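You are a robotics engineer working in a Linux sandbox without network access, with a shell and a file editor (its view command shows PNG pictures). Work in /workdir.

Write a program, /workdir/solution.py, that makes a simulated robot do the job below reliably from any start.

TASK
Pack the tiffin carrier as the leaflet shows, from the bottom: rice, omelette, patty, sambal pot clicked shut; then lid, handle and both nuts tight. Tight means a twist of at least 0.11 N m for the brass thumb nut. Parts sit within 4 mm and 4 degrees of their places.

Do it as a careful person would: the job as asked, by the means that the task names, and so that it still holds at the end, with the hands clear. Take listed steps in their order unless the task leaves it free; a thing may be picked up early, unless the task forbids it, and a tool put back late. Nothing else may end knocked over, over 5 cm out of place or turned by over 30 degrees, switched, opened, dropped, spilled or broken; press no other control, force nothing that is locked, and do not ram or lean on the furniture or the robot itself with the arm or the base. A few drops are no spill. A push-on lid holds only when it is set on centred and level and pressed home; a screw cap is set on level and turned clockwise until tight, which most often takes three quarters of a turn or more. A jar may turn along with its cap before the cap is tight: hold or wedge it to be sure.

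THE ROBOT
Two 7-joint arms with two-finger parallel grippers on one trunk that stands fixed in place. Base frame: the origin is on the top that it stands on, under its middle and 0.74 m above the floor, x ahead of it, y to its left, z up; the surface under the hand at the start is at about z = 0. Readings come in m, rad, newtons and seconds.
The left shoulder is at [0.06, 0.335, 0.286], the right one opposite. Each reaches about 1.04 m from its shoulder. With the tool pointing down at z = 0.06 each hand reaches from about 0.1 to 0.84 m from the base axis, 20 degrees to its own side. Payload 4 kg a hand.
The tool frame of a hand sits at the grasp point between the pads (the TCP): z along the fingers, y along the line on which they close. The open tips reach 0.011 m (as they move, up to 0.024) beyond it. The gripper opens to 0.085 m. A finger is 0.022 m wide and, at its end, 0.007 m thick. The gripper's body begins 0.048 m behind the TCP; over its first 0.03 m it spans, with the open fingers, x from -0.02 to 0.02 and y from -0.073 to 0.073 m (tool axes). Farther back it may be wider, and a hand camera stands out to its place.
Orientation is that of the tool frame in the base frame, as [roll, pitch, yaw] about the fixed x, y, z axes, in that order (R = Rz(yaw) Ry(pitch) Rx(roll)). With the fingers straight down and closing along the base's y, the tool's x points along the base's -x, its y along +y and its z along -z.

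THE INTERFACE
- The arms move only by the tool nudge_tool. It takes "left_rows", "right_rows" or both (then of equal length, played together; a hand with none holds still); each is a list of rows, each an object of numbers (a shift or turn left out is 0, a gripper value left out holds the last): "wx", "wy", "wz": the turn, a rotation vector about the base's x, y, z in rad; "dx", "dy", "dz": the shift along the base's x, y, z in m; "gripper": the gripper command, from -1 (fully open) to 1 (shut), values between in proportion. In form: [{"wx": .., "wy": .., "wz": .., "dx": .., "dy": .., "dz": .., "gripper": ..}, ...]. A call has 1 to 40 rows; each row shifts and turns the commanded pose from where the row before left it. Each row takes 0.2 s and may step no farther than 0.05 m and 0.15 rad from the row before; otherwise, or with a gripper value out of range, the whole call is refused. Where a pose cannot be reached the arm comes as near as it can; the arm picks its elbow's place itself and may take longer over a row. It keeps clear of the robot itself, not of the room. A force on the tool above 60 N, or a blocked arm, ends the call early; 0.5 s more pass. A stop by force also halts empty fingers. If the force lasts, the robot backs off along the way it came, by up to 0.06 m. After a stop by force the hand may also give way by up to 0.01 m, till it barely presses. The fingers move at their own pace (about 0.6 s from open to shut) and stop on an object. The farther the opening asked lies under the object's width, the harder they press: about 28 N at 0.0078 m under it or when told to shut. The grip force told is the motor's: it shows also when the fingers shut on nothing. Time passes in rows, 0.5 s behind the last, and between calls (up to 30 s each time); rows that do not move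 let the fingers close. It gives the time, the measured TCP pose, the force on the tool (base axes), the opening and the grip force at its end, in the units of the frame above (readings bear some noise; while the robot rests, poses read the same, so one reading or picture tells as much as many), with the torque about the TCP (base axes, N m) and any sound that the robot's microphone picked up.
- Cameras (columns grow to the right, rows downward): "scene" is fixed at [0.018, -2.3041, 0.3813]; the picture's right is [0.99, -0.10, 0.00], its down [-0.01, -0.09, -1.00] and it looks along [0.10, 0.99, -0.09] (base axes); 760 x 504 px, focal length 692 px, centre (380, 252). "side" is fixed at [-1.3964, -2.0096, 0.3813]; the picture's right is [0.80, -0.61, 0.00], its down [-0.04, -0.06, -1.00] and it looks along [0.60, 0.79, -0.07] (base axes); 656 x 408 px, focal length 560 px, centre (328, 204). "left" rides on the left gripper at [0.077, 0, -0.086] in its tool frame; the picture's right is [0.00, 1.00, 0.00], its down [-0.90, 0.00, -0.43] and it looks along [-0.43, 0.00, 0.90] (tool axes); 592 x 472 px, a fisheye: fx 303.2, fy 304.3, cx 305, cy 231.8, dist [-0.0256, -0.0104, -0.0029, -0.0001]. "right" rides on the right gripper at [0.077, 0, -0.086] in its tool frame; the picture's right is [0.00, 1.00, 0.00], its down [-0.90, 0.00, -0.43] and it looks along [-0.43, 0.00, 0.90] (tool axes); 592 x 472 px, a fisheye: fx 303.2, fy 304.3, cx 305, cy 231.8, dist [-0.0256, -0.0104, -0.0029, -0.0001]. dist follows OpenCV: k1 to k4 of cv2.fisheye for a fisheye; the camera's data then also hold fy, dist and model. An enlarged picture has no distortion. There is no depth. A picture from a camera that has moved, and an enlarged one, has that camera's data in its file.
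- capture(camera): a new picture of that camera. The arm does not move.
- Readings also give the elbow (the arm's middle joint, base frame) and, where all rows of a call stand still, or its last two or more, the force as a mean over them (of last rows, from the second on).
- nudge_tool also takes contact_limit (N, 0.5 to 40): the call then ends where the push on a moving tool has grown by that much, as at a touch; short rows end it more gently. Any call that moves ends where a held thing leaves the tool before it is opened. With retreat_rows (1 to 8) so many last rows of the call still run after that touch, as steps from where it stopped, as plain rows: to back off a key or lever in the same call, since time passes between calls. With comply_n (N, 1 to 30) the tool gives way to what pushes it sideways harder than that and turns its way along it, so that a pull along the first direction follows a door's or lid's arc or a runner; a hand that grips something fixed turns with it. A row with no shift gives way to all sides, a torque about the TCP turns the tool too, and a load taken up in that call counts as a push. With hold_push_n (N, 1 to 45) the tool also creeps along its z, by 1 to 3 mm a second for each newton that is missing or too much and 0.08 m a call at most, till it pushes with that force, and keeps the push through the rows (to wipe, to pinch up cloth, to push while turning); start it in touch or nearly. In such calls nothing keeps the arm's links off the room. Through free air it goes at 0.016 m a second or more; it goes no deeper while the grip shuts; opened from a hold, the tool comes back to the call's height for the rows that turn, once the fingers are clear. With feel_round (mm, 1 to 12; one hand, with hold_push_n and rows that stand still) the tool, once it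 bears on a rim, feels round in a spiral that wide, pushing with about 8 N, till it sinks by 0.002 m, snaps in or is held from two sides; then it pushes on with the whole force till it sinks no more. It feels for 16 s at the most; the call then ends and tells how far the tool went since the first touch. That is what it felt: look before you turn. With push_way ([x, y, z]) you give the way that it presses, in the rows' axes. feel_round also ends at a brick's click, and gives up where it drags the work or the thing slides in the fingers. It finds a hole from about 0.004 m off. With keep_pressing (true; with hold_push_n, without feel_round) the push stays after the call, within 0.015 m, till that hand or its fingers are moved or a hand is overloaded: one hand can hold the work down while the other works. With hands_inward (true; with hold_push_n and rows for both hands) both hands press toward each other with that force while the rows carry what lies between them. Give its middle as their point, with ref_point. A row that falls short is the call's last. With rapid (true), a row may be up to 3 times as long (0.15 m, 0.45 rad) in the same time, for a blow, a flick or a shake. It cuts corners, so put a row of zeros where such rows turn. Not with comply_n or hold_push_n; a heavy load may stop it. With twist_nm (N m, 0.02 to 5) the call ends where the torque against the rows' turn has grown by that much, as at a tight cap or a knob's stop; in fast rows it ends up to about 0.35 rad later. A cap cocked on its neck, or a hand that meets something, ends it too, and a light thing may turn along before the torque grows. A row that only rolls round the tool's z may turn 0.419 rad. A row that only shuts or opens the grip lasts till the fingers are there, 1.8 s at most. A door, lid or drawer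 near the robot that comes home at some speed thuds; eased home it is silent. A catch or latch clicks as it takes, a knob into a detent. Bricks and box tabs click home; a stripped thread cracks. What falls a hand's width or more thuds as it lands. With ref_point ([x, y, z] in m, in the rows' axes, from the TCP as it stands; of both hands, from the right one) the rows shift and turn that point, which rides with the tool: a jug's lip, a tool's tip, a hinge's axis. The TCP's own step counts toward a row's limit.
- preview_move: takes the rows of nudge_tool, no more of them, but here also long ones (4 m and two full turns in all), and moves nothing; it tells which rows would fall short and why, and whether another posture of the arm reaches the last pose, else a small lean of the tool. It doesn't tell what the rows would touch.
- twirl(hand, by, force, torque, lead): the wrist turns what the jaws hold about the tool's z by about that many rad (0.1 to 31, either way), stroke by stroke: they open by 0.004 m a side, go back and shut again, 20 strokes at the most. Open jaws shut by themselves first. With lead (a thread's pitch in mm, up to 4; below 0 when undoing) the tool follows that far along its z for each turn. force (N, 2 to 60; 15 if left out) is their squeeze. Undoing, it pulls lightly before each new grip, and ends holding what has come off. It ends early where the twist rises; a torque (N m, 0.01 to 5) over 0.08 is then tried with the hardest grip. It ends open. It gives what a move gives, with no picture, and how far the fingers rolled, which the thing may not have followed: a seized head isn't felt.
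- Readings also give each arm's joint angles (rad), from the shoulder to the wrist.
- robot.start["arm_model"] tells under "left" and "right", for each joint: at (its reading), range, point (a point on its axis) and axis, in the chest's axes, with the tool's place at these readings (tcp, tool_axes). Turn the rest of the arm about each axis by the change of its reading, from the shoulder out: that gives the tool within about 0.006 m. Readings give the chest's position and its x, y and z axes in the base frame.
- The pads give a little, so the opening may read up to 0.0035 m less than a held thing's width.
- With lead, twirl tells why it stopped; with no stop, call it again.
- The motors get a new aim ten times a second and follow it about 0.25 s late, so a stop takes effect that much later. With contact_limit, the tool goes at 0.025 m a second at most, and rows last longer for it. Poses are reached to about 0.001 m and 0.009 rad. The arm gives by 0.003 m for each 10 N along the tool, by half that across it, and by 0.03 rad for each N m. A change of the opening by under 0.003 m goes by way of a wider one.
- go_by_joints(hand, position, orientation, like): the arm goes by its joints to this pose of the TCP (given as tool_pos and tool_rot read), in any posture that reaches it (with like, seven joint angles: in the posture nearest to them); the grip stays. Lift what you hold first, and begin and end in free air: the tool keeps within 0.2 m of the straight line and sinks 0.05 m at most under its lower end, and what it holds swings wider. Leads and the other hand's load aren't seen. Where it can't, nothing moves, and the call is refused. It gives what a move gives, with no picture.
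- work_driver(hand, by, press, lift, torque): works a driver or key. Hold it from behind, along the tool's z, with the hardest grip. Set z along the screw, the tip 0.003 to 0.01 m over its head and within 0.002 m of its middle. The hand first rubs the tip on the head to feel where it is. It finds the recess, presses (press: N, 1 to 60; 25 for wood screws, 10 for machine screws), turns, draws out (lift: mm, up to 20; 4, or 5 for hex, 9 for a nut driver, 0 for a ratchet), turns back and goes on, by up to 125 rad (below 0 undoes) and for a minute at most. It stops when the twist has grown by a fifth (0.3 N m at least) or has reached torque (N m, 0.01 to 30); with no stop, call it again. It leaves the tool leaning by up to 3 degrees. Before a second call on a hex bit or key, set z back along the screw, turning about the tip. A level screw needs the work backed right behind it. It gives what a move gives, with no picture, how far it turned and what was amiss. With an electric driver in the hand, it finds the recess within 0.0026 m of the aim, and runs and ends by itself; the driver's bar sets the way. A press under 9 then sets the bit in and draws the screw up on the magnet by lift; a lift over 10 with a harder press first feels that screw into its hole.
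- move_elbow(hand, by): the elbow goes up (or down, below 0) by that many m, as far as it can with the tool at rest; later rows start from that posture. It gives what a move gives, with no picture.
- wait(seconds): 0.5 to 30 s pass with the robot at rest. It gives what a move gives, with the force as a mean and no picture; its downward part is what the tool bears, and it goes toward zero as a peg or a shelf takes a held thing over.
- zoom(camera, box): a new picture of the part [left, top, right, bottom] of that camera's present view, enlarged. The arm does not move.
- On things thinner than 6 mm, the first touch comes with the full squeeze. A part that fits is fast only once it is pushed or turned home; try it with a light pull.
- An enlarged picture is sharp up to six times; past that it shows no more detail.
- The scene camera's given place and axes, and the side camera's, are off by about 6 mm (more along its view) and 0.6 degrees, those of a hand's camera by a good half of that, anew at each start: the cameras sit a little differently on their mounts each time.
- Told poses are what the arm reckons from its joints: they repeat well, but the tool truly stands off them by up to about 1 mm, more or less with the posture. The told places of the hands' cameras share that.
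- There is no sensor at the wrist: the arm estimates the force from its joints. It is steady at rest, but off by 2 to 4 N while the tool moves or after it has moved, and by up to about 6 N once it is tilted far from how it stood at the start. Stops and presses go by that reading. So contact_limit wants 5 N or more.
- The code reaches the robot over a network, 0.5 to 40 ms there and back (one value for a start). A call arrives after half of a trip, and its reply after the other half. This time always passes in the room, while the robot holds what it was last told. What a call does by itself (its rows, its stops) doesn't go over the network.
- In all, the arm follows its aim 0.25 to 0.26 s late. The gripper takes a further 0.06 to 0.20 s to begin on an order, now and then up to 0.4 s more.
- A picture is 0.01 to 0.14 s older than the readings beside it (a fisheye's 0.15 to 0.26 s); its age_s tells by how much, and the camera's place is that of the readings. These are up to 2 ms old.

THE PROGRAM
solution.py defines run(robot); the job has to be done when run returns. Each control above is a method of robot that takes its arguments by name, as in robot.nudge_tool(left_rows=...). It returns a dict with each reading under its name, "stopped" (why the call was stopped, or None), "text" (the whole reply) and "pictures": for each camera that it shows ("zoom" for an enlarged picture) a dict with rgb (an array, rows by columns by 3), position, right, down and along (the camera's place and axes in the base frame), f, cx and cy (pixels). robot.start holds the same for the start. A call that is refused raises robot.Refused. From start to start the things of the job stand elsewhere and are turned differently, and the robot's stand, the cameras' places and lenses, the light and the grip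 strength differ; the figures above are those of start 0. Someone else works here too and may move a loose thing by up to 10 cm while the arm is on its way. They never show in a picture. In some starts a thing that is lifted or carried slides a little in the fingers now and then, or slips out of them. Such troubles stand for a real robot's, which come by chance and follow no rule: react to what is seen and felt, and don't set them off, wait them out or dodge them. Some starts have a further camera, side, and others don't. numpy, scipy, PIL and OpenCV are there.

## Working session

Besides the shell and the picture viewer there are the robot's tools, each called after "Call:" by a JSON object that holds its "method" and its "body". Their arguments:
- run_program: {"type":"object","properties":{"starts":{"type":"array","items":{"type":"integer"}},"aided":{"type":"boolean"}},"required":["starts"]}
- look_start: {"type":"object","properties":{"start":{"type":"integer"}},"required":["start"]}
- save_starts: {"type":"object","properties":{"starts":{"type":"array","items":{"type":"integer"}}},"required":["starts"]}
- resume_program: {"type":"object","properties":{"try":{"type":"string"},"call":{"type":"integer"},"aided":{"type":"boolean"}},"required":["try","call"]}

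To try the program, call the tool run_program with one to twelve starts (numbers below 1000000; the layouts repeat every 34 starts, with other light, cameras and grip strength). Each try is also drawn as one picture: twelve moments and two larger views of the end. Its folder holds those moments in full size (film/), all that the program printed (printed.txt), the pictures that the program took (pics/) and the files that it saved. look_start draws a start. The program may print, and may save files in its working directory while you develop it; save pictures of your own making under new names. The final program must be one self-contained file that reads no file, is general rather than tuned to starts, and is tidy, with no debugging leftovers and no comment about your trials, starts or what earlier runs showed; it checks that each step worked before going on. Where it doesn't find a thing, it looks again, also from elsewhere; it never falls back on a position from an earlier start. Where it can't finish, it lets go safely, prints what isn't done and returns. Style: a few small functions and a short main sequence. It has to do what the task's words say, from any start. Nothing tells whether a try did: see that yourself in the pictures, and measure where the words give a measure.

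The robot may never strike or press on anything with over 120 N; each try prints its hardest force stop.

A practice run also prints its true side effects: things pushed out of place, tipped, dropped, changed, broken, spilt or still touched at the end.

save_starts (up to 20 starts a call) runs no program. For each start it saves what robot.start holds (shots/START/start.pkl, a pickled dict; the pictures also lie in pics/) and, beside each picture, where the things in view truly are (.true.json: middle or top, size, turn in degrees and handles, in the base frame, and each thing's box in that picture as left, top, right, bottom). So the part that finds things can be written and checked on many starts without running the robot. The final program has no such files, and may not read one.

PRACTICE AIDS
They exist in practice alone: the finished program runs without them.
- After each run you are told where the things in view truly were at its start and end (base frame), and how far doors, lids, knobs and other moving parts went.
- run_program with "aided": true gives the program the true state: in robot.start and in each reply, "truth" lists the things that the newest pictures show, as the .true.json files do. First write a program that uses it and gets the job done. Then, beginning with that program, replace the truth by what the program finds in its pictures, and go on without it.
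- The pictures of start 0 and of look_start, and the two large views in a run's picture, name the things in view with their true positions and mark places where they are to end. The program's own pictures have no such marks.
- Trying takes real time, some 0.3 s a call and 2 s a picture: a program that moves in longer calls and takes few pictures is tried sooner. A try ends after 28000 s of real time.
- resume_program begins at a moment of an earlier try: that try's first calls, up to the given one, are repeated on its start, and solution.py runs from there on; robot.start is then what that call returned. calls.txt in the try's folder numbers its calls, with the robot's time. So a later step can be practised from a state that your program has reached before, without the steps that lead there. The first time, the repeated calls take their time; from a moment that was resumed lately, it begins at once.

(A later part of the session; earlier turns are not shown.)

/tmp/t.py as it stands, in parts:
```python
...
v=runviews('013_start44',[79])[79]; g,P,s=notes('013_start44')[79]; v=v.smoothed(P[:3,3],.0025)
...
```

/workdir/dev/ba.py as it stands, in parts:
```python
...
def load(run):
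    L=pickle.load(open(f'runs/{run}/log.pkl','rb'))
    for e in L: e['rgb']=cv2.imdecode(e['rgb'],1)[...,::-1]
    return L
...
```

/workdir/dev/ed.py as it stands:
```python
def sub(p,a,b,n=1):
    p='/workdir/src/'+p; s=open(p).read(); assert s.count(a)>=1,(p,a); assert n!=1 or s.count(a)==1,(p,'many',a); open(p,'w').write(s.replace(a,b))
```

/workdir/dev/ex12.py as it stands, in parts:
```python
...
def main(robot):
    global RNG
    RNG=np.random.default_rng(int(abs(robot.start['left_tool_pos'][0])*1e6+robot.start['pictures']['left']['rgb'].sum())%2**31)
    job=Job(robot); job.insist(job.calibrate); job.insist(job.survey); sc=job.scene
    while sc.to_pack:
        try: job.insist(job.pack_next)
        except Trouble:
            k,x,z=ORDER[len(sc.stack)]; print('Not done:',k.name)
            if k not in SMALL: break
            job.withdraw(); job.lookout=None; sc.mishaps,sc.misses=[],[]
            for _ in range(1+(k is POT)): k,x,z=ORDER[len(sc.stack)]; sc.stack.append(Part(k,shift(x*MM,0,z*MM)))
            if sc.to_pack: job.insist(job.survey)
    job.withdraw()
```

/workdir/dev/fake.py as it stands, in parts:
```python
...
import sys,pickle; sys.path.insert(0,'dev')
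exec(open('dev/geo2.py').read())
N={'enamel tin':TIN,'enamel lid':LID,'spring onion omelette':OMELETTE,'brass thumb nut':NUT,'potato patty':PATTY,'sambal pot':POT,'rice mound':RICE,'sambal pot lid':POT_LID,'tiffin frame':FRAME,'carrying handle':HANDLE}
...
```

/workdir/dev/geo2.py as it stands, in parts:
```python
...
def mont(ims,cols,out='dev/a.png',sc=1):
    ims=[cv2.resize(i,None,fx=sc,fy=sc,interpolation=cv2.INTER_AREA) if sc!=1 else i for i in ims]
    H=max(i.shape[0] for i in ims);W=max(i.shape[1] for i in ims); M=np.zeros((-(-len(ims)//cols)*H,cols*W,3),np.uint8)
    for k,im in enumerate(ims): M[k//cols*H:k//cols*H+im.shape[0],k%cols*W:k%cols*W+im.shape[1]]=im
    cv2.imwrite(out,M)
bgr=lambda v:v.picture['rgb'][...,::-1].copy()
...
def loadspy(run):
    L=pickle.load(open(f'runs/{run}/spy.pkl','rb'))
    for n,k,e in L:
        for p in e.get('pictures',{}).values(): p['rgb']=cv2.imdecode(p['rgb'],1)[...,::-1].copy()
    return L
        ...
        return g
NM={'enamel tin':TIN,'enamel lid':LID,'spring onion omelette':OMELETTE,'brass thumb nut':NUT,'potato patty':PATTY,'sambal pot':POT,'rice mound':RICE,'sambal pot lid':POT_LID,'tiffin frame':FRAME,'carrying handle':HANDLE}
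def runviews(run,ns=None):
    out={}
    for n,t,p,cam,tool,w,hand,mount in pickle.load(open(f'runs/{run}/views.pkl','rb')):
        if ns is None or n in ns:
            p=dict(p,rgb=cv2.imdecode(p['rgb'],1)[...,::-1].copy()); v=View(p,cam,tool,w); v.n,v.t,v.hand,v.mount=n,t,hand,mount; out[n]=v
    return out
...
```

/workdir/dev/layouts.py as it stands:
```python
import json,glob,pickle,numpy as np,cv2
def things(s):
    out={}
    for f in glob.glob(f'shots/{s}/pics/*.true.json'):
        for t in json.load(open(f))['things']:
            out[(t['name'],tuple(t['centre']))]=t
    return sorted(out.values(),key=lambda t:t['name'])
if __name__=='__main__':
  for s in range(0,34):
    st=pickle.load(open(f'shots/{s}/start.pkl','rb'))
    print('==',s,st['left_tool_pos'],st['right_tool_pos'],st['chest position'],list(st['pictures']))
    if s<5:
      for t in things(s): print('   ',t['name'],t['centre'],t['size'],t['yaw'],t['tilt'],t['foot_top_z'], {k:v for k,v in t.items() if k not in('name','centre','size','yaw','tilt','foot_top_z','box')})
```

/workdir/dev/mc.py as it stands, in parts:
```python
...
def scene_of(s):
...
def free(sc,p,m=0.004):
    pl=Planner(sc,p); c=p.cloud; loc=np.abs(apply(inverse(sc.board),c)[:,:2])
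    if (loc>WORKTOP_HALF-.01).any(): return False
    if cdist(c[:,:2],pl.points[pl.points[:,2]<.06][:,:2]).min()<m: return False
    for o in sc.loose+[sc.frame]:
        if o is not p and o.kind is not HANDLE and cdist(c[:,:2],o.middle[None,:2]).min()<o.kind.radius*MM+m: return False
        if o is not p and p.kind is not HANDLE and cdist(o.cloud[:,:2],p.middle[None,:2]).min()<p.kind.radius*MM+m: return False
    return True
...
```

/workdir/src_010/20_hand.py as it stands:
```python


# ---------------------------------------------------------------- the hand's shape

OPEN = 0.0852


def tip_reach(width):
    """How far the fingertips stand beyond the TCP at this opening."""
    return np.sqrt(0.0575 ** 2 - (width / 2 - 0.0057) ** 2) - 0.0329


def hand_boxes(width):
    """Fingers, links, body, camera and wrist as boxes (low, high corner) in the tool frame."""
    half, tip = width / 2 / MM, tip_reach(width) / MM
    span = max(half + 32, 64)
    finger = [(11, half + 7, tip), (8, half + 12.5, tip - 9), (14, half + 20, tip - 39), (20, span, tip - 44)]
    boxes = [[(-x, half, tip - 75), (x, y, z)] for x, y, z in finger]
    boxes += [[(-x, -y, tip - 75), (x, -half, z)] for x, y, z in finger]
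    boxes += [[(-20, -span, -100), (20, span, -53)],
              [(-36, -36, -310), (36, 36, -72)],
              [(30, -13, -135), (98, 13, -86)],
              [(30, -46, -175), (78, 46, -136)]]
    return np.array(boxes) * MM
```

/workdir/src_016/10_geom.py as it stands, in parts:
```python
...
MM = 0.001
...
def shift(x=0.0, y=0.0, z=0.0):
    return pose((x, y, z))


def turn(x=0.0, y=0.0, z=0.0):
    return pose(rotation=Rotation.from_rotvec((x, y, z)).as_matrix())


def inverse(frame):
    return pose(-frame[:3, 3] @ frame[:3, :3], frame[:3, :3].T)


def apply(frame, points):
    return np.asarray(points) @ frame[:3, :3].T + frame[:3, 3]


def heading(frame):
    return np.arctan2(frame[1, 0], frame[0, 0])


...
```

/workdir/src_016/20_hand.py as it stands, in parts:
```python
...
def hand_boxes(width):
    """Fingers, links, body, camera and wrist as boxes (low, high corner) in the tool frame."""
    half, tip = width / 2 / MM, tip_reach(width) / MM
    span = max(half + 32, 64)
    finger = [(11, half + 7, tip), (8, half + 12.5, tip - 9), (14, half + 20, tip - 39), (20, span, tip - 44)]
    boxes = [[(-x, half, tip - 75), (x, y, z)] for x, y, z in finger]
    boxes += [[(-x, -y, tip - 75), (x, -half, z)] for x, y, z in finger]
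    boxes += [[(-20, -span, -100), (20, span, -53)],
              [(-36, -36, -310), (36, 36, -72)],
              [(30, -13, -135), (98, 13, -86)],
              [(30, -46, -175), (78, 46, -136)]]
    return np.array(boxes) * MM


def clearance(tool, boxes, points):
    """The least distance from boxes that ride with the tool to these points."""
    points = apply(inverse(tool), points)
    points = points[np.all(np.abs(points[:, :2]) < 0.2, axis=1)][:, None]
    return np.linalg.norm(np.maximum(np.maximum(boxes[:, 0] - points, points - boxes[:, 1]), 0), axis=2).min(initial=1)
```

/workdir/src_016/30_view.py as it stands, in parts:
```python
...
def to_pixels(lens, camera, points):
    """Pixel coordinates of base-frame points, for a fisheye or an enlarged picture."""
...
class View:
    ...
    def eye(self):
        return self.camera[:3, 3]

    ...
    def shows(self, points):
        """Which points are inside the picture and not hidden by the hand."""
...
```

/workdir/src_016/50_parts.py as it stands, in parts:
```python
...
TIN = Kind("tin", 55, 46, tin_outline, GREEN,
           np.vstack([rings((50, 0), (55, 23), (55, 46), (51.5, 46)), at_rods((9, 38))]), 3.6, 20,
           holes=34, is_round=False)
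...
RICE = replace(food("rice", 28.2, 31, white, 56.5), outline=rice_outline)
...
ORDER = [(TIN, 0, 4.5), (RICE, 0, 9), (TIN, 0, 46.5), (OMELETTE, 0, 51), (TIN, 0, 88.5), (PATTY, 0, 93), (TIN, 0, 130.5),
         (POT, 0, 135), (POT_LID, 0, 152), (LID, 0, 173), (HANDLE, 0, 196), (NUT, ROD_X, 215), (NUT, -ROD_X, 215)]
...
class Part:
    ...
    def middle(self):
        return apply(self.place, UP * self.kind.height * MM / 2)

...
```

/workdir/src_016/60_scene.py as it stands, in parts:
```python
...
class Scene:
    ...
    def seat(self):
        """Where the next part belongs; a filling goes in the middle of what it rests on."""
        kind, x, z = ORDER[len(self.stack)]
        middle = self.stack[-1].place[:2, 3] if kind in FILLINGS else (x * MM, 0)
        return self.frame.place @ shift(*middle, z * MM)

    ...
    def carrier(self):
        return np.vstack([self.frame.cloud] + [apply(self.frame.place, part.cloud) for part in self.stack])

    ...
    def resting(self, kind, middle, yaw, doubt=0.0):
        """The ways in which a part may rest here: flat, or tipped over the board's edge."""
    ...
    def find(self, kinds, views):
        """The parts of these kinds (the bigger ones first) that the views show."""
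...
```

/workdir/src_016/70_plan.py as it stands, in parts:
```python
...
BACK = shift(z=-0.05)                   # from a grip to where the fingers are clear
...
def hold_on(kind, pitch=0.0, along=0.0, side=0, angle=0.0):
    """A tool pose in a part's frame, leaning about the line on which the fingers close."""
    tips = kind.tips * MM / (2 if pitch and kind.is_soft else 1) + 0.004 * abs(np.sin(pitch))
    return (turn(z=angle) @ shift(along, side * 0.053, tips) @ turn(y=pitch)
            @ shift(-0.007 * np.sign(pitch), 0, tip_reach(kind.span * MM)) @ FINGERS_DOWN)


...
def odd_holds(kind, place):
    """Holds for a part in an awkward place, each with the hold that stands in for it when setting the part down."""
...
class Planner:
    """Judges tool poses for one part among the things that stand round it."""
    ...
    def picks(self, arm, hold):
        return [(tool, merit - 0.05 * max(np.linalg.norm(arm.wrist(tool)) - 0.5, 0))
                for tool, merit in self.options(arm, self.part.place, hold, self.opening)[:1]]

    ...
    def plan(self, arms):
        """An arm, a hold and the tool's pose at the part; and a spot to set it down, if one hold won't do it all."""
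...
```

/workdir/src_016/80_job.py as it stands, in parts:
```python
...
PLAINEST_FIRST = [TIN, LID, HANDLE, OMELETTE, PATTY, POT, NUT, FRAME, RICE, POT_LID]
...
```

```bash
cd /workdir && python - <<'E'
exec(open('dev/ed.py').read())
sub('20_hand.py','''    """Fingers, links, body, camera and wrist as boxes (low, high corner) in the tool frame."""''','''    """Fingers, links, body, wrist, camera, its bracket and the plug as boxes (low, high corner) in the tool frame."""''')
sub('20_hand.py','''              [(-36, -36, -310), (36, 36, -72)],''','''              [(-38, -38, -310), (38, 38, -72)],''')
sub('20_hand.py','''              [(30, -46, -175), (78, 46, -136)]]''','''              [(30, -46, -175), (78, 46, -136)],
              [(-54, -14, -124), (-30, 14, -82)]]''')
E
cat > dev/t_in.py <<'E'
exec(open('dev/mc.py').read())
for s in map(int,sys.argv[1:]):
  for stage in (1,3,5,7):
    sc,arms=scene_of(s)
    for k,x,z in ORDER[:stage+1]:
        p=[p for p in sc.loose if p.kind is k][0]
        if len(sc.stack)==stage: break
        sc.loose.remove(p); sc.stack.append(Part(k,shift(x*MM,0,z*MM)))
    out=[]; t0=time.time()
    for r in (0,4,8,12,16,20):
        row=''
        for a in range(0,360,30) if r else (0,):
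            p.place=sc.seat@turn(z=np.radians(a))@shift(r*MM)
            try: q=Planner(sc,p).plan(arms); row+='d' if q[3] is None else 'r'
            except Trouble: row+='.'
        out.append(row)
    print(s,k.name,*out,'%.0fs'%(time.time()-t0),flush=True)
E
(python dev/t_in.py 32 & python dev/t_in.py 0; wait)
```

```text
0 rice d dddddddddddd .dd.dd.dd.dd ..d.d...d.d. ............ ............ 97s
32 rice d dddddddddddd .dd.dd.dd.dd ..d.d...d.d. ............ ............ 157s
0 omelette d dddddddddddd .ddddd.ddddd ..d.d...d.d. ............ ............ 131s
32 omelette d dddddddddddd .ddddd.ddddd ..d.d...d.d. ............ ............ 156s
0 patty d dddddddddddd dddddddddddd dddddddddddd .dd.dd.dd.dd .dd.dd.dd.dd 176s
32 patty d dddddddddddd dddddddddddd dddddddddddd .dd.dd.dd.dd .dd.dd.dd.dd 172s
Still running in the background as job /tmp/bash_jobs.1000/e7a42cdd2538 (pid 8948).
```

```bash
cd /workdir && cat /tmp/bash_jobs.1000/e7a42cdd2538/stdout | tail -3; kill -- -$(cat /tmp/bash_jobs.1000/e7a42cdd2538/pid) 2>/dev/null; cat > dev/t_in2.py <<'E'
exec(open('dev/mc.py').read())
s=int(sys.argv[1])
for stage in map(int,sys.argv[2:]):
    sc,arms=scene_of(s)
    for k,x,z in ORDER[:stage+1]:
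        p=[p for p in sc.loose if p.kind is k][0]
        if len(sc.stack)==stage: break
        sc.loose.remove(p); sc.stack.append(Part(k,shift(x*MM,0,z*MM)))
    pl=Planner(sc,p); pts=sc.carrier()
    for name,alongs,pitches,step,op in (('now',(0,7,-7),(0,),10,9),('14',(0,7,-7,14,-14),(0,),10,9),('14/5deg',(0,7,-7,14,-14),(0,),5,9),('14/5/op6',(0,7,-7,14,-14),(0,),5,6),('pitch',(0,7,-7,14,-14),(0,.1,-.1,.2,-.2),10,9)):
      out=[]; hand=hand_boxes(k.span*MM+op*MM)
      for r in (8,12,16,20):
        row=''
        for a in range(0,91,15):
            p.place=sc.seat@turn(z=np.radians(a))@shift(r*MM); b=0
            for al in alongs:
                for pt in pitches:
                    h=hold_on(k,pt,al*MM)
                    for sp in range(0,360,step):
                        t=p.place@turn(z=np.radians(sp+3))@h
                        c=clearance(t,hand,pts)
                        if c>b: b=max(b,min(c,clearance(t@BACK,hand,pts)))
            row+=str(min(9,int(b*1e3))) if b>.002 else '.'
        out.append(row)
      print(k.name,name,*out,flush=True)
E
(python dev/t_in2.py 0 1 & python dev/t_in2.py 0 3 5; wait)
```

```text
0 patty d dddddddddddd dddddddddddd dddddddddddd .dd.dd.dd.dd .dd.dd.dd.dd 176s
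32 patty d dddddddddddd dddddddddddd dddddddddddd .dd.dd.dd.dd .dd.dd.dd.dd 172s
0 sambal pot d dddddddddddd dddddddddddd dddddddddddd ddd.ddddd.dd dddrdddddrdd 218s
rice now ..24532 ...23.. ....... .......
omelette now .224542 ...24.. ....... .......
rice 14 ..24532 ...34.. ...24.. ....2..
omelette 14 .224542 ...342. ...24.. ....3..
rice 14/5deg ..24532 ..2343. ...35.. ...23..
rice 14/5/op6 .344443 ..3444. ..2443. ...34..
omelette 14/5deg .224542 ..2453. ...352. ...24..
omelette 14/5/op6 2344443 ..34442 ..2443. ...34..
rice pitch ..24532 ...34.. ...24.. ...22..
omelette pitch .224542 ...342. ..224.. ...23..
patty now 5555554 3455532 .34432. .2333..
patty 14 5555554 3555532 3555532 .3554..
patty 14/5deg 5555554 3555542 3555542 24555..
patty 14/5/op6 4444444 4444443 4444443 2444422
patty pitch 5555554 3555532 3555532 .3554..
```

```bash
cd /workdir && (timeout 560 python dev/t_mc.py 101 220 move > /tmp/mc1.txt & timeout 560 python dev/t_mc.py 102 220 drop > /tmp/mc2.txt; wait); cat /tmp/mc1.txt /tmp/mc2.txt | cut -c1-200; grep -A8 "DROP tin" runs/016_start4/out.txt | cut -c1-200;  grep -A6 "DROP handle" runs/016_start14/out.txt | cut -c1-200
```

```text
23 11 nut -1 from [ 0.18 -0.37] at [ 0.12 -0.38] now [ 0.12 -0.38] yaw 142 board [0.34 0.01] frame [0.23 0.05] 1s
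30 5 patty -1 from [ 0.11 -0.22] at [ 0.04 -0.25] now [ 0.04 -0.25] yaw 7 board [ 0.34 -0.09] frame [ 0.32 -0.09] 1s
17 10 handle -1 from [ 0.46 -0.18] at [ 0.51 -0.14] now [ 0.51 -0.14] yaw -89 board [ 0.34 -0.18] frame [ 0.25 -0.2 ] 0s
13 0 tin -1 from [0.2  0.22] at [0.18 0.28] now [0.18 0.28] yaw 180 board [0.34 0.01] frame [0.28 0.07] 0s
13 12 nut 2 from [ 0.62 -0.37] at [ 0.7  -0.32] now [ 0.48 -0.33] yaw -90 board [0.34 0.01] frame [0.28 0.07] 6s
0 0 tin 4 from [0.22 0.39] at [0.22 0.45] now [0.26 0.47] yaw 180 board [0.34 0.21] frame [0.27 0.2 ] 2s
move {0: 151, 1: 63, 2: 1, 4: 1, -1: 4}
33 11 nut 2 from [ 0.21 -0.45] at [ 0.25 -0.39] now [ 0.44 -0.49] yaw 160 board [0.32 0.01] frame [0.31 0.01] 5s
28 11 nut 2 from [ 0.15 -0.53] at [ 0.23 -0.37] now [ 0.48 -0.3 ] yaw -90 board [ 0.34 -0.04] frame [ 0.3  -0.05] 6s
0 0 tin 2 from [0.22 0.39] at [0.19 0.35] now [0.26 0.47] yaw 180 board [0.34 0.21] frame [0.27 0.2 ] 1s
drop {0: 163, 1: 54, 2: 3}
[477 910s] DROP tin u 0.53 [128.5  65.1 330.2]
Trouble: dropped on purpose
[497 942s] survey 9 board [337.83  11.83  -0.18] frame [248.46  38.5  142.11]
[497 942s] PACK tin
Trouble: there is no way to take hold of the tin
[516 980s] survey 9 board [337.68  10.88  -0.21] frame [248.46  38.5  142.11]
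[516 980s] PACK tin
Trouble: there is no way to take hold of the tin
[535 1024s] survey 9 board [337.77  12.44  -0.26] frame [248.46  38.5  142.11]
[717 1187s] DROP handle u 0.88 [150.7 138.3 329.9]
Trouble: dropped on purpose
[738 1218s] survey 3 board [340.83  76.61  -0.97] frame [284.68 120.63 175.14]
[738 1218s] PACK handle
Trouble: there is no way to take hold of the handle
[759 1253s] survey 3 board [340.83  76.14  -0.97] frame [284.68 120.63 175.14]
[759 1253s] PACK handle
```

```bash
cd /workdir && cat > /tmp/v.py <<'E'
exec(open('dev/geo2.py').read())
ims=[]
for run,n0,name in (('016_start4',478,'enamel tin'),('016_start14',718,'carrying handle'),('016_start25',788,'carrying handle'),('016_start6',119,'rice mound'),('016_start8',298,'spring onion omelette'),('016_start1',146,'rice mound'),('016_start21',578,'sambal pot lid'),('016_start25',591,'sambal pot lid'),('016_start11',201,'enamel tin')):
    V=runviews(run,range(n0,n0+22)); L=pickle.load(open(f'runs/{run}/spy.pkl','rb')); at=np.array(L[n0-1][2]['left_tool_pos']),np.array(L[n0-1][2]['right_tool_pos'])
    at=min(at,key=lambda a:abs(a[2]-.33)); T=[t for v in V.values() for t in v.t if t['name']==name]; t=min(T,key=lambda t:np.linalg.norm(np.array(t['centre'])[:2]-at[:2]))
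    c=np.array(t['centre']); v=min(V.values(),key=lambda v:np.linalg.norm(v.eye-c)+(not v.shows(c[None])[0])); px=to_pixels(v.picture,v.camera,c).astype(int)
    im=cv2.copyMakeBorder(bgr(v),110,110,110,110,0)[px[1]:px[1]+220,px[0]:px[0]+220]; im=cv2.resize(im,None,fx=2.2,fy=2.2,interpolation=cv2.INTER_CUBIC)
    cv2.putText(im,f'{run[4:]} {name[-8:]}',(5,22),0,.7,(0,255,255),2); ims.append(im); print(run,t['centre'],t['yaw'],t['tilt'])
mont(ims,3)
E
python /tmp/v.py
```

```text
016_start4 [0.106, 0.031, 0.023] 98.0 0
016_start14 [0.158, 0.125, 0.024] -94.0 0
016_start25 [0.221, 0.19, 0.081] -5.0 108
016_start6 [0.275, 0.174, 0.033] 82.0 101
016_start8 [0.288, 0.028, 0.109] -94.0 0
016_start1 [0.268, 0.241, 0.042] -50.0 101
016_start21 [0.216, 0.022, 0.165] 20.0 91
016_start25 [0.366, 0.146, 0.032] 117.0 86
016_start11 [0.272, -0.063, 0.056] -112.0 37
```

View /workdir/dev/a.png

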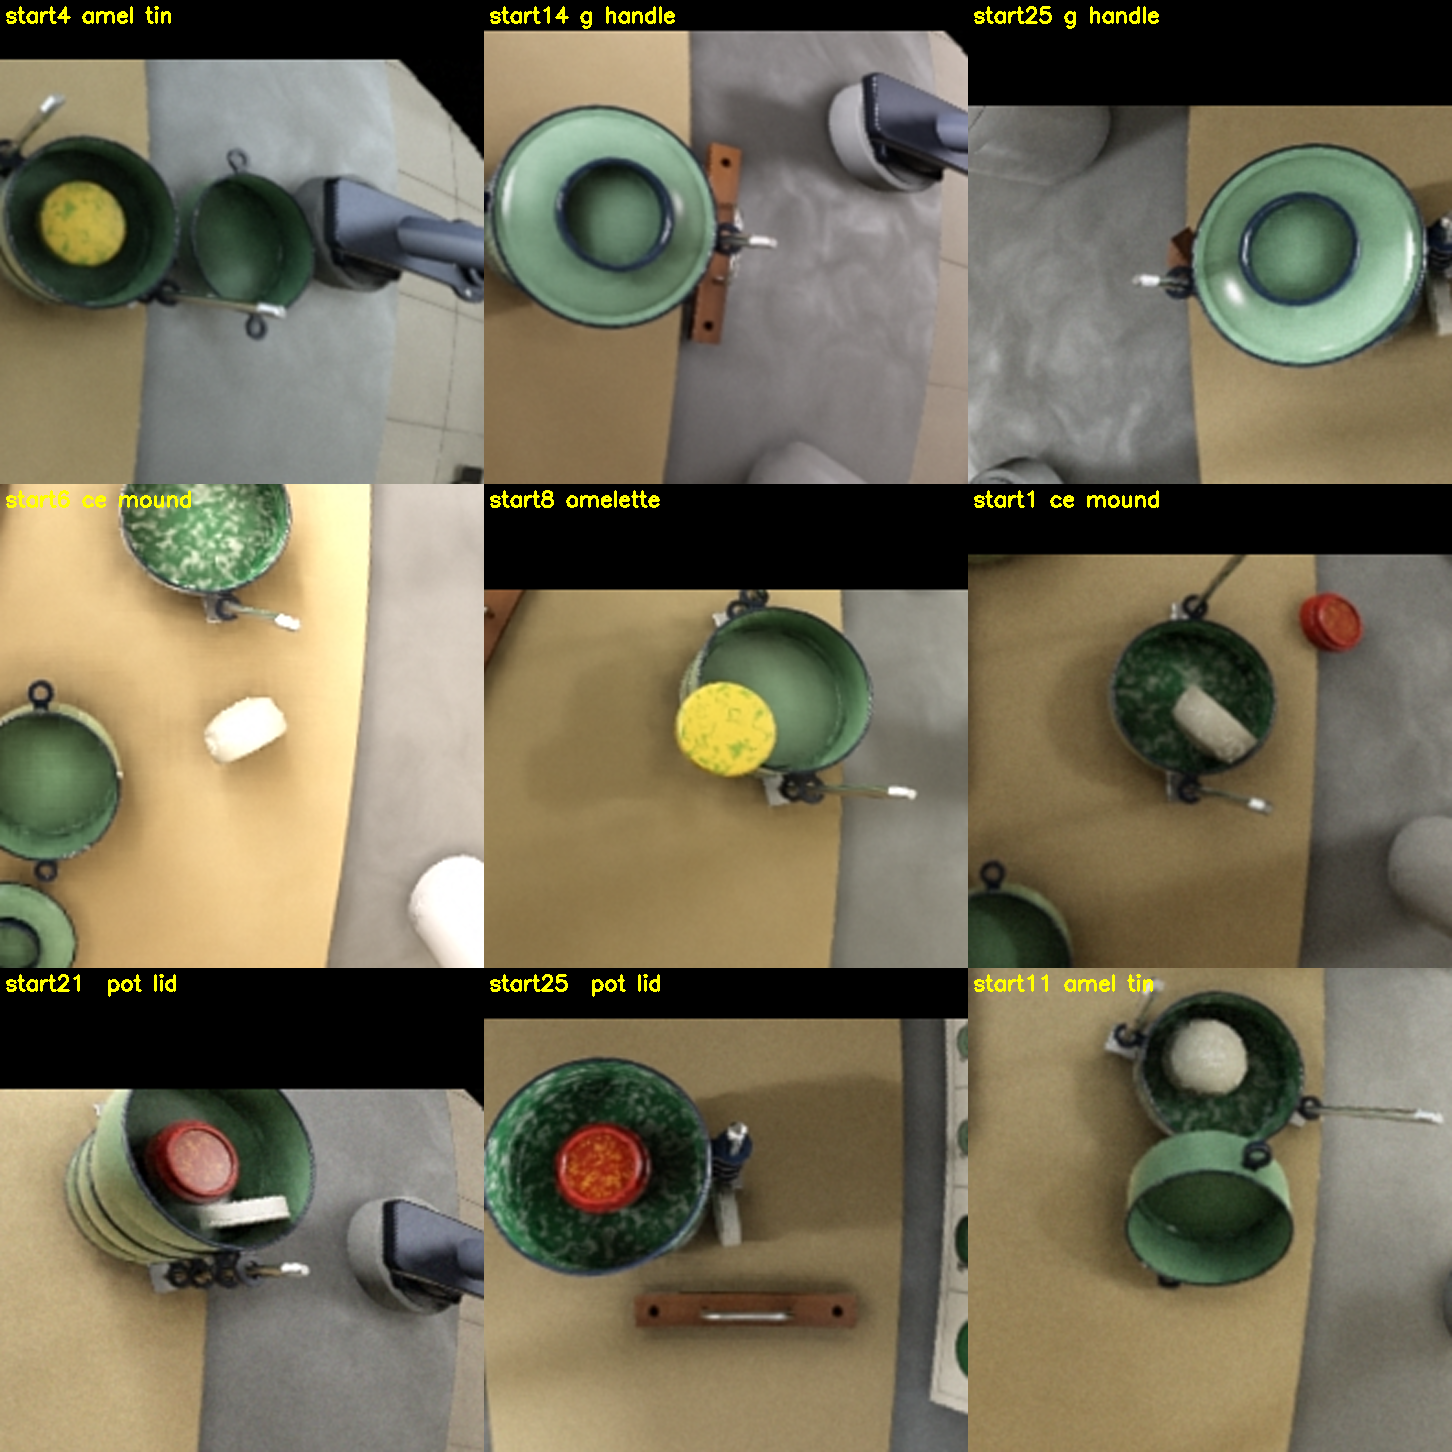

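```bash
cd /workdir && cat dev/t_find.py; grep -A8 "DROP rice" runs/016_start6/out.txt | cut -c1-200; cat > /tmp/v.py <<'E'
exec(open('dev/mc.py').read())
run='016_start6'; V=runviews(run,range(119,140)); print(list(V)); views=list(V.values())
sc,arms=scene_of(6); print(sc.frame.place[:2,3])
tin=[p for p in sc.loose if p.kind is TIN][0]; sc.loose.remove(tin); sc.stack.append(Part(TIN,shift(0,0,.0045)))
kinds=sorted(sc.to_pack,key=PLAINEST_FIRST.index)
parts=sc.find(kinds,views[:4]); T=[t for v in views for t in v.t]
for p in parts:
    t=min([t for t in T if NM.get(t['name']) is p.kind],key=lambda t:np.linalg.norm(t['centre']-p.middle)); print(p.kind.name,p.middle,t['centre'])
sc.loose=parts; p=[p for p in parts if p.kind is RICE][0]
try: print(Planner(sc,p).plan(arms))
except Trouble as e: print(e)
E
python /tmp/v.py
```

```text
exec(open('dev/geo2.py').read())
import time,collections
NAMES={'enamel tin':TIN,'enamel lid':LID,'spring onion omelette':OMELETTE,'brass thumb nut':NUT,'potato patty':PATTY,'sambal pot':POT,'rice mound':RICE,'sambal pot lid':POT_LID,'tiffin frame':FRAME,'carrying handle':HANDLE}
KINDS=[TIN]*4+[LID,HANDLE,OMELETTE,PATTY,POT,NUT,NUT,FRAME,RICE,POT_LID]
S=collections.defaultdict(list); O=collections.defaultdict(list)
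old=linear_sum_assignment
def linear_sum_assignment(m,maximize):
    r,c=old(m,maximize=True)
    for i,j in zip(r,c):
        S[KINDS[i].name].append(m[i,j]); O[KINDS[i].name].append(m[i,j]-max(m[i,k] for k in range(m.shape[1]) if k not in [c[a] for a in range(len(r)) if KINDS[r[a]] is KINDS[i]]))
    return r,c
E=collections.defaultdict(list)
for s in SURV:
    V=loadviews(f'008_start{s}'); T,B0=truth_of(s); t0=time.time()
    B=find_board([v for v in V if v.tag=='start']); V=[v for v in V if v.tag=='survey']
    sc=Scene(fit(V,board_outline,B,(10,10,0,0,0,2),(6,4,3,2))[0]); sc.leaflet=find_leaflet(V,sc.board)
    P=sc.find(KINDS,V); bad=[]
    for p in P:
        t=min([t for t in T if NAMES.get(t['name']) is p.kind],key=lambda t:np.linalg.norm(p.middle-t['centre'])); d=(p.middle-t['centre'])*1e3
        dy=0 if p.kind.is_round else (np.degrees(heading(p.place))-t['yaw']+90)%180-90
        e=np.r_[np.hypot(*d[:2]),d[2],dy,np.degrees(lean(p.place))-t['tilt']]; E[p.kind.name].append(abs(e))
        if (abs(e)>(5,3,4,5)).any(): bad.append((p.kind.name,e.round(1).tolist(),t['tilt']))
    print(s,len(P),round(time.time()-t0,1),bad)
for k in S: print(k,'merit',np.min(S[k]).round(2),np.median(S[k]).round(2),'margin',np.sort(O[k])[:3],'err',np.median(E[k],0),np.max(E[k],0))
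[118 202s] DROP rice u 0.82 [331.9 101.4 329.5]
Trouble: dropped on purpose
[137 235s] survey 12 board [339.42   9.53  -0.21] frame [307.91  24.46 103.7 ]
[137 235s] PACK rice
Trouble: there is no way to take hold of the rice
[156 280s] survey 12 board [339.1    9.76  -0.21] frame [307.91  24.46 103.7 ]
[156 280s] PACK rice
Trouble: there is no way to take hold of the rice
[175 328s] survey 12 board [339.88   9.    -0.14] frame [307.91  24.46 103.7 ]
[126, 130, 133, 137]
[0.31 0.03]
tin [0.42 0.21 0.03] [0.416, 0.215, 0.031]
tin [ 0.43 -0.2   0.03] [0.43, -0.203, 0.031]
tin [ 0.23 -0.17  0.03] [0.231, -0.171, 0.031]
lid [0.46 0.36 0.02] [0.454, 0.36, 0.02]
handle [0.47 0.02 0.03] [0.467, 0.019, 0.032]
omelette [0.34 0.53 0.01] [0.334, 0.53, 0.009]
patty [ 0.16 -0.41  0.02] [0.161, -0.408, 0.015]
sambal pot [ 0.51 -0.38  0.02] [0.508, -0.384, 0.018]
nut [ 0.23 -0.32  0.02] [0.23, -0.318, 0.016]
nut [ 0.45 -0.47  0.01] [0.45, -0.472, 0.008]
rice [0.42 0.22 0.02] [0.275, 0.174, 0.033]
pot lid [ 0.29 -0.43  0.01] [0.293, -0.426, 0.014]
there is no way to take hold of the rice
```

```bash
cd /workdir && cat > dev/t_mc2.py <<'E'
# collect unplannable cases for chosen stages
exec(open('dev/mc.py').read())
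rng=np.random.default_rng(int(sys.argv[1])); T=float(sys.argv[2]); stages=list(map(int,sys.argv[3].split(','))); bad=[]; n=0; t0=time.time()
Planner.free_spot=lambda s,*a:np.eye(4)
while time.time()-t0<T:
    s=rng.integers(34); sc,arms=scene_of(s)
    if sc is None: continue
    stage=rng.choice(stages); ok=True
    for k,x,z in ORDER[:stage+1]:
        c=[p for p in sc.loose if p.kind is k]
        if not c: ok=False; break
        p=min(c,key=lambda p:(apply(inverse(sc.board),p.middle)[1]<0,p.middle[0]))
        if len(sc.stack)==stage: break
        sc.loose.remove(p); sc.stack.append(Part(k,shift(x*MM,0,z*MM)))
    if not ok: continue
    m0=p.middle.copy(); h0=heading(p.place); mode='move' if rng.random()<.55 else 'drop'
    for _ in range(50):
        a=rng.uniform(0,7); d=np.array([np.cos(a),np.sin(a),0])
        if mode=='move': p.place=sc.resting(k,m0+rng.uniform(.05,.1)*d,h0)[0]
        else:
            u=rng.random(); p.place=sc.resting(k,m0*u+(1-u)*sc.frame.middle+rng.uniform(0,.12)*d,rng.uniform(0,7))[0]
        if free(sc,p): break
    else: continue
    n+=1; pl=Planner(sc,p)
    if not any(pl.picks(a,h) for h,_ in odd_holds(k,p.place) for a in arms):
        bad.append((s,stage,p.place,m0)); print(s,stage,k.name,mode,'at',p.middle[:2],'yaw %.0f'%np.degrees(heading(p.place)),'frame',sc.frame.middle[:2],'%.0f'%np.degrees(heading(sc.frame.place)),flush=True)
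print(len(bad),'of',n); pickle.dump(bad,open(f'/tmp/bad{sys.argv[1]}.pkl','wb'))
E
(python dev/t_mc2.py 1 150 10 > /tmp/mc1.txt & python dev/t_mc2.py 2 150 0,0,2,2,4,6,1,3,5,7,8,9,11,12 > /tmp/mc2.txt; wait); tail -n 22 /tmp/mc1.txt; tail -n 30 /tmp/mc2.txt
```

```text
29 10 handle move at [0.51 0.13] yaw -88 frame [0.21 0.05] 173
14 10 handle move at [0.51 0.09] yaw -91 frame [0.29 0.12] 175
1 10 handle move at [0.5  0.16] yaw -90 frame [0.28 0.22] 90
27 10 handle move at [0.5  0.17] yaw -79 frame [0.35 0.21] 165
0 10 handle move at [0.51 0.26] yaw -90 frame [0.27 0.2 ] -12
20 10 handle drop at [0.14 0.08] yaw 59 frame [0.22 0.04] -97
13 10 handle move at [0.5  0.09] yaw -90 frame [0.28 0.07] 97
11 10 handle move at [ 0.5  -0.23] yaw -90 frame [ 0.27 -0.16] 161
22 10 handle drop at [0.24 0.35] yaw 163 frame [0.34 0.24] -165
0 10 handle move at [0.51 0.13] yaw -90 frame [0.27 0.2 ] -12
2 10 handle move at [0.52 0.06] yaw -90 frame [0.35 0.09] 86
9 10 handle move at [ 0.51 -0.05] yaw -84 frame [0.32 0.01] -90
31 10 handle move at [0.5  0.12] yaw 91 frame [0.37 0.12] -69
13 10 handle move at [0.51 0.04] yaw -90 frame [0.28 0.07] 97
15 10 handle move at [ 0.5  -0.19] yaw 103 frame [ 0.32 -0.19] -90
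27 10 handle move at [0.5 0.3] yaw -79 frame [0.35 0.21] 165
24 10 handle move at [0.51 0.05] yaw -91 frame [0.24 0.07] 9
9 10 handle move at [ 0.59 -0.01] yaw -84 frame [0.32 0.01] -90
5 10 handle move at [ 0.5  -0.07] yaw -84 frame [0.34 0.03] -27
17 10 handle move at [ 0.51 -0.23] yaw -89 frame [ 0.25 -0.2 ] 31
9 10 handle move at [0.5  0.09] yaw -84 frame [0.32 0.01] -90
178 of 2351
32 5 patty move at [ 0.13 -0.28] yaw -84 frame [ 0.27 -0.14] -90
3 11 nut move at [ 0.12 -0.37] yaw -70 frame [0.32 0.11] -90
4 5 patty move at [ 0.1  -0.37] yaw -105 frame [0.25 0.04] 142
22 0 tin move at [0.17 0.39] yaw -2 frame [0.34 0.24] -165
25 0 tin move at [0.16 0.41] yaw 177 frame [0.3  0.17] 7
11 4 tin move at [ 0.17 -0.41] yaw -1 frame [ 0.27 -0.16] 161
6 of 1028
```

```bash
cd /workdir && for s in 19 25 4 21; do echo "=== $s"; grep -E -B5 -A3 "no proper hold|fell short|rice is not where" runs/016_start$s/out.txt | cut -c1-170 | head -42; done
```

```text
=== 19
[250 452s]  seated [-1.26 -2.53  9.   -0.02 -0.3  59.82]
[250 452s] PACK tin
[250 452s]  plan tin left lean 0 
[256 465s]   locate tin 0.88 at [412.98 212.58   7.66] tilt 0.3 | err [-0.01  0.45] foot 8 tilt 0 dyaw -0.2 moved 0.9
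[261 472s]   squeeze w 3.6 g 27.8
Trouble: the fingers have no proper hold on the tin
[284 503s] survey 11 board [337.81  10.1   -0.14] frame [275.64   8.58 105.28]
[284 503s] PACK tin
[284 503s]  plan tin left lean 0 
--
[911 1533s]  plan nut left lean 0 
[917 1542s]   locate nut 0.55 at [117.17 -88.07  16.97] tilt 178.8 | err [0.25 0.08] foot 0 tilt 180 moved 0.2
[917 1542s]  plan nut left lean 1 relay
[920 1553s]   locate nut 0.55 at [117.1  -88.59  17.81] tilt 179.0 | err [ 0.19 -0.49] foot 0 tilt 180 moved 0.7
[925 1563s]   squeeze w 25.6 g 30.6
Trouble: the fingers have no proper hold on the nut
[948 1597s] survey 2 board [336.72  12.93   0.1 ] frame [276.12   8.55 105.16]
[948 1597s] PACK nut
[948 1597s]  plan nut left lean 0 
=== 25
[172 354s] survey 12 board [336.22 212.32  -0.15] frame [301.22 168.38   7.06]
[172 354s] PACK rice
[172 354s]  plan rice right lean 0 
[178 380s]   locate rice 0.41 at [191.34 266.28   8.03] tilt 0.1 | err [ 0.33 -0.69] foot 8 tilt 0 moved 0.5
[188 397s]   squeeze w 54.8 g 3.4
Trouble: the fingers have no proper hold on the rice
[213 437s] survey 12 board [336.29 211.7   -0.12] frame [301.22 168.38   7.06]
[213 437s] PACK rice
[213 437s]  plan rice right lean 0 
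[219 467s]   locate rice 0.48 at [190.91 267.25   8.07] tilt 0.1 | err [-0.09  0.23] foot 8 tilt 0 moved 0.9
[231 485s]   ! nudge_tool  stopped in row 3 (right hand): the held thing left the tool; the commanded pose is now the measured one
[231 485s]   squeeze w 53.2 g 23.2
Trouble: the fingers have no proper hold on the rice
[256 528s] survey 12 board [335.29 211.91   0.04] frame [301.22 168.38   7.06]
[256 528s] PACK rice
[256 528s]  plan rice right lean 0 
=== 4
Trouble: stopped in row 2 (left hand): the held thing left the tool; the commanded pose is now the measured one
[129 226s] survey 12 board [336.59  10.54   0.05] frame [248.49  38.64 142.11]
[129 226s] PACK rice
[129 226s]  plan rice left lean 0 
[136 258s]   MISSING locate 0.16 [381.76 507.55  39.6 ]
Trouble: the rice is not where it was
[170 326s] survey 12 board [337.42  10.49  -0.17] frame [248.49  38.64 142.11]
[170 326s] PACK rice
[170 326s]  plan rice left lean 0 
[177 359s]   locate rice 0.42 at [421.53 538.42  -0.15] tilt 0.1 | err [-0.45 -0.59] foot 0 tilt 0 moved 0.9
[188 377s]   squeeze w 54.4 g 5.1
Trouble: the fingers have no proper hold on the rice
[225 445s] survey 12 board [337.48  11.13  -0.17] frame [248.49  38.64 142.11]
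[225 445s] PACK rice
[225 445s]  plan rice left lean 0 
=== 21
[463 780s] DROP sambal pot u 0.51 [303.7 -70.7 330.4]
Trouble: dropped on purpose
[483 813s] survey 6 board [336.69  12.59   0.05] frame [233.18  -9.52 107.19]
[483 813s] PACK sambal pot
[483 813s]  plan sambal pot left lean 0 
Trouble: the left arm fell short
[510 867s] survey 6 board [336.67  13.31   0.08] frame [242.08  -8.85 110.03]
[510 867s] PACK sambal pot
[510 867s]  plan sambal pot right lean 23 relay
```

```bash
cd /workdir && python dev/calls.py 016_start19 260-265 924-929 | cut -c1-230; python dev/calls.py 016_start25 181-192 222-236 | cut -c1-230;  python dev/calls.py 016_start21 484-491 | cut -c1-330; python dev/calls.py 016_start4 186-193 | cut -c1-230
```

```text
--
260 nudge_tool 2 rows [ 0.  0. -1.] [0. 0. 0.]  -> t470.8 l [464.5 223.5  51.6] [179.8   0.3 -78. ] w19.9 g0.1 F[ 0.  -2.3  1.2]    
261 nudge_tool 3 rows [0. 0. 0.] [0. 0. 0.] grip 0.0  -> t472.3 l [464.5 223.6  51.5] [-179.8    0.   -78. ] w3.6 g27.8 F[1.  0.  0.3]    
262 nudge_tool 2 rows [ 0.  0. 12.] [0. 0. 0.]  -> t473.4 l [464.7 223.4  64.2] [-179.9    0.3  -78. ] w3.6 g27.6 F[-0.3 -2.9 -2.4]    
263 nudge_tool 4 rows [-0.4  0.2 37.3] [-0.3 -0.2 -0. ]  -> t474.8 l [463.8 224.1 100.9] [-179.4    0.   -78. ] w0.0 g24.8 F[ 0.6 -1.4 -1.3]    
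264 wait     
265 nudge_tool 3 rows [0. 0. 0.] [0. 0. 0.] grip 9.0  -> t477.1 l [463.8 224.1 100.5] [-179.5    0.   -78. ] w10.1 g0.1 F[ 1.1 -0.7 -0.3]    
--
924 nudge_tool 2 rows [-1.  0. -1.] [0. 0. 0.]  -> t1561.2 l [116.5 -88.5  29.4] [-179.     0.7  -80. ] w41.2 g0.1 F[-0.4 -1.6 -1.2]    ['stops so far: 1, the hardest at 96 N']
925 nudge_tool 3 rows [0. 0. 0.] [0. 0. 0.] grip 0.0  -> t1562.9 l [116.5 -88.5  29.4] [-179.     0.7  -80. ] w25.6 g30.6 F[-0.8 -1.6 -1.1]    ['stops so far: 1, the hardest at 96 N']
926 nudge_tool 2 rows [ 0.  0. 12.] [0. 0. 0.]  -> t1563.8 l [116.6 -88.3  42. ] [-179.1    0.7  -80. ] w25.6 g30.9 F[-2.3 -2.7 -3.8]    ['stops so far: 1, the hardest at 96 N']
927 nudge_tool 4 rows [-0.9 -0.9 37.4] [ 0.  -0.1 -0. ]  -> t1565.1 l [115.8 -89.4  78.9] [-179.     0.7  -80. ] w25.2 g0.1 F[-1.3 -2.5 -3.1]    ['stops so far: 1, the hardest at 96 N']
928 wait     
929 nudge_tool 3 rows [0. 0. 0.] [0. 0. 0.] grip 9.0  -> t1567.5 l [115.7 -89.3  78.4] [-179.     0.7  -80. ] w10.1 g0.1 F[-0.7 -2.3 -2. ]    ['stops so far: 1, the hardest at 96 N']
--
181 nudge_tool 3 rows [0. 0. 0.] [0. 0. 0.] grip 59.9  -> t387.3 r [191.2 266.1  33.5] [179.9   0.1   0. ] w60.0 g0.0 F[ 0.2 -1.9  2.8]    
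182 nudge_tool 3 rows [0. 0. 0.] [0. 0. 0.] grip 54.7  -> t388.8 r [191.2 266.1  33.5] [179.9   0.1   0. ] w55.2 g0.1 F[ 0.2 -0.8  3. ]    
183 nudge_tool 3 rows [0. 0. 0.] [0. 0. 0.] grip 59.4  -> t390.1 r [191.2 266.1  33.5] [179.9   0.1   0. ] w59.2 g0.2 F[ 0.5 -1.7  2.4]    
184 nudge_tool 3 rows [0. 0. 0.] [0. 0. 0.] grip 54.2  -> t391.4 r [191.2 266.1  33.5] [179.9   0.1   0. ] w54.8 g1.0 F[ 1.  -1.5  3. ]    
185 nudge_tool 3 rows [0. 0. 0.] [0. 0. 0.] grip 58.9  -> t392.8 r [191.2 266.1  33.5] [179.9   0.1   0. ] w58.8 g0.0 F[ 0.9 -2.4  3.9]    
186 nudge_tool 3 rows [0. 0. 0.] [0. 0. 0.] grip 53.7  -> t394.1 r [191.2 266.1  33.6] [179.9   0.1   0. ] w54.8 g2.4 F[ 0.9 -2.3  3.9]    
187 nudge_tool 3 rows [0. 0. 0.] [0. 0. 0.] grip 58.4  -> t395.2 r [191.2 266.1  33.5] [179.9   0.1   0. ] w58.8 g0.0 F[ 1.2 -2.3  3.3]    
188 nudge_tool 3 rows [0. 0. 0.] [0. 0. 0.] grip 53.2  -> t396.8 r [191.2 266.1  33.6] [179.8   0.1   0. ] w54.8 g3.4 F[-0.4 -2.   2.8]    
189 nudge_tool 2 rows [ 0.  0. 12.] [0. 0. 0.]  -> t397.7 r [191.3 266.4  46.5] [179.9   0.1   0. ] w54.8 g3.3 F[-0.1 -2.9  2. ]    
190 nudge_tool 4 rows [-0.  -0.1 37.1] [-0.1 -0.   0. ]  -> t399.0 r [191.3 266.4  83.1] [179.9   0.1   0. ] w53.2 g0.0 F[-0.3 -1.9  2.4]    
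191 wait     
192 wait     
--
222 nudge_tool 10 rows [ -0.3   0.1 -49.8] [-0.  -0.1  0.2] {'contact_limit': 9} -> t473.2 r [191.3 266.6  33.2] [-179.9    0.1  -30.2] w73.2 g0.0 F[ 0.1 -1.9  3.1]    
223 nudge_tool 2 rows [0. 1. 1.] [0. 0. 0.]  -> t474.1 r [191.5 268.3  34.3] [-179.9    0.1  -30.2] w73.2 g0.1 F[-0.4 -1.8  3.3]    
224 nudge_tool 2 rows [ 0. -1.  0.] [0. 0. 0.]  -> t475.1 r [191.4 267.2  35.3] [-179.9    0.1  -30.2] w73.2 g0.0 F[-1.2 -1.4  2.8]    
225 nudge_tool 2 rows [ 0.  0. -1.] [0. 0. 0.]  -> t476.0 r [191.4 267.   34.2] [-179.9    0.1  -30.2] w73.2 g0.1 F[-1.5 -2.3  2.4]    
226 nudge_tool 3 rows [0. 0. 0.] [0. 0. 0.] grip 59.9  -> t477.5 r [191.4 267.   34.2] [-179.9    0.1  -29.7] w60.0 g0.0 F[-0.3 -2.   2.4]    
227 nudge_tool 3 rows [0. 0. 0.] [0. 0. 0.] grip 54.7  -> t478.9 r [191.4 266.9  34.2] [-179.9    0.1  -29.7] w55.2 g0.0 F[ 0.3 -1.9  2.3]    
228 nudge_tool 3 rows [0. 0. 0.] [0. 0. 0.] grip 59.4  -> t480.2 r [191.3 266.9  34.2] [-179.9    0.1  -29.7] w59.2 g0.2 F[ 0.6 -1.8  2. ]    
229 nudge_tool 3 rows [0. 0. 0.] [0. 0. 0.] grip 54.2  -> t481.5 r [191.3 267.   34.2] [-179.9    0.1  -29.7] w55.2 g1.8 F[ 0.2 -0.8  2.4]    
230 nudge_tool 3 rows [0. 0. 0.] [0. 0. 0.] grip 58.9  -> t482.9 r [191.3 267.   34.1] [-179.9    0.1  -29.7] w58.8 g0.1 F[ 0.2 -0.4  2.1]    
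231 nudge_tool 3 rows [0. 0. 0.] [0. 0. 0.] grip 53.7  -> t484.7 r [191.3 267.   34.6] [-179.9    0.1  -29.7] w53.2 g23.2 F[ 0.3 -0.8  2.2] stopped in row 3 (right hand): the held thing left the tool; the commanded pose is now the
232 nudge_tool 2 rows [ 0.  0. 12.] [0. 0. 0.]  -> t485.7 r [191.2 267.3  47.1] [-179.8    0.1  -29.7] w53.6 g0.1 F[-0.9 -2.2  2. ]    
233 nudge_tool 4 rows [ 0.1 -0.4 37.5] [-0.1  0.1  0. ]  -> t487.0 r [190.8 266.6  84. ] [-179.8    0.1  -29.7] w53.6 g0.0 F[ 0.6 -2.2  2.5]    
234 wait     
235 wait     
236 nudge_tool 3 rows [0. 0. 0.] [0. 0. 0.] grip 62.6  -> t490.4 r [190.7 266.5  83.9] [-179.9    0.1  -29.7] w62.4 g0.0 F[ 1.2 -1.8  1.9]    
--
484 go_by_joints [ 477.  -385.9  380. ] like [-0.12, 0.25, 0.0, 1.33, -0.0, 1.56, 1.69] -> t821.0 r [ 477.3 -385.9  379.8] [-179.8   -0.1   90.1] w68.3 g0.1 F[-0.7  1.2 -1.4] J[-0.14, 0.26, -0.0, 1.32, 0.0, 1.56, 1.71]    
485 go_by_joints [ 337.1 -620.   380. ] like [-0.8, 0.2, 0.0, 1.4, 0.0, 1.54, 2.37] -> t823.6 r [ 336.6 -620.6  380.3] [-179.9   -0.1   90.1] w68.3 g0.0 F[-0.6  0.9 -1.4] J[-0.78, 0.21, 0.04, 1.39, -0.01, 1.55, 2.4]    
486 go_by_joints [437.4 152.5 330. ] like [0.45, 0.26, 0.0, 1.47, 0.0, 1.41, 0.6] -> t827.5 l [436.8 151.9 329.5] [-180.     0.3  -60.5] w12.9 g0.1 F[1.5 0.4 0.4] J[0.44, 0.26, 0.01, 1.48, 0.0, 1.4, 0.62]    
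487 go_by_joints [312.4 -80.6 330. ] like [1.02, 0.43, 0.0, 1.24, 0.0, 1.48, -0.5] -> t831.4 l [312.2 -80.  329.7] [-180.    -0.1  -30. ] w12.9 g0.3 F[2.6 2.  0.7] J[0.99, 0.41, -0.04, 1.26, 0.02, 1.47, -0.51]    
488 nudge_tool 9 rows [   0.2   -0.6 -244.2] [0.1 0.1 0. ] grip 64.0  -> t833.8 l [312.7 -82.1  99.2] [179.9   0.9 -30.1] w63.7 g0.0 F[-2.   4.6 27.4]    
489 nudge_tool 1 rows [ -0.3   1.5 -13.7] [-0.3 -0.8  0.1] grip 64.0  -> t834.5 l [313.8 -79.4  70.5] [-179.6    0.8  -30. ] w63.7 g0.1 F[ 4.7  0.1 -0.4]    
490 wait     
491 wait     
--
186 nudge_tool 3 rows [0. 0. 0.] [0. 0. 0.] grip 53.7  -> t374.0 l [422.1 538.4  26. ] [-179.9    0.2  -10.2] w54.8 g3.0 F[0.7 0.7 0.2]    
187 nudge_tool 3 rows [0. 0. 0.] [0. 0. 0.] grip 58.4  -> t375.1 l [422.1 538.4  25.9] [-179.9    0.2  -10.2] w58.4 g0.0 F[0.5 0.5 0. ]    
188 nudge_tool 3 rows [0. 0. 0.] [0. 0. 0.] grip 53.2  -> t377.1 l [422.2 538.5  26.1] [-179.8    0.2  -10.2] w54.4 g5.1 F[ 0.9  0.9 -0.1]    
189 nudge_tool 2 rows [ 0.  0. 12.] [0. 0. 0.]  -> t378.1 l [421.6 538.   38.5] [-179.8    0.2  -10.2] w54.4 g6.0 F[ 0.6 -0.1 -2.4]    
190 nudge_tool 4 rows [ 0.8  0.3 37.6] [0. 0. 0.]  -> t379.4 l [423.4 538.6  76. ] [-179.8    0.2  -10.2] w52.8 g0.2 F[ 0.5 -0.1  0.1]    
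191 wait     
192 nudge_tool 3 rows [0. 0. 0.] [0. 0. 0.] grip 61.8  -> t381.7 l [423.2 538.6  75.6] [-179.9    0.2  -10.2] w62.0 g0.0 F[0.3 0.  0.6]    
193 wait     
```

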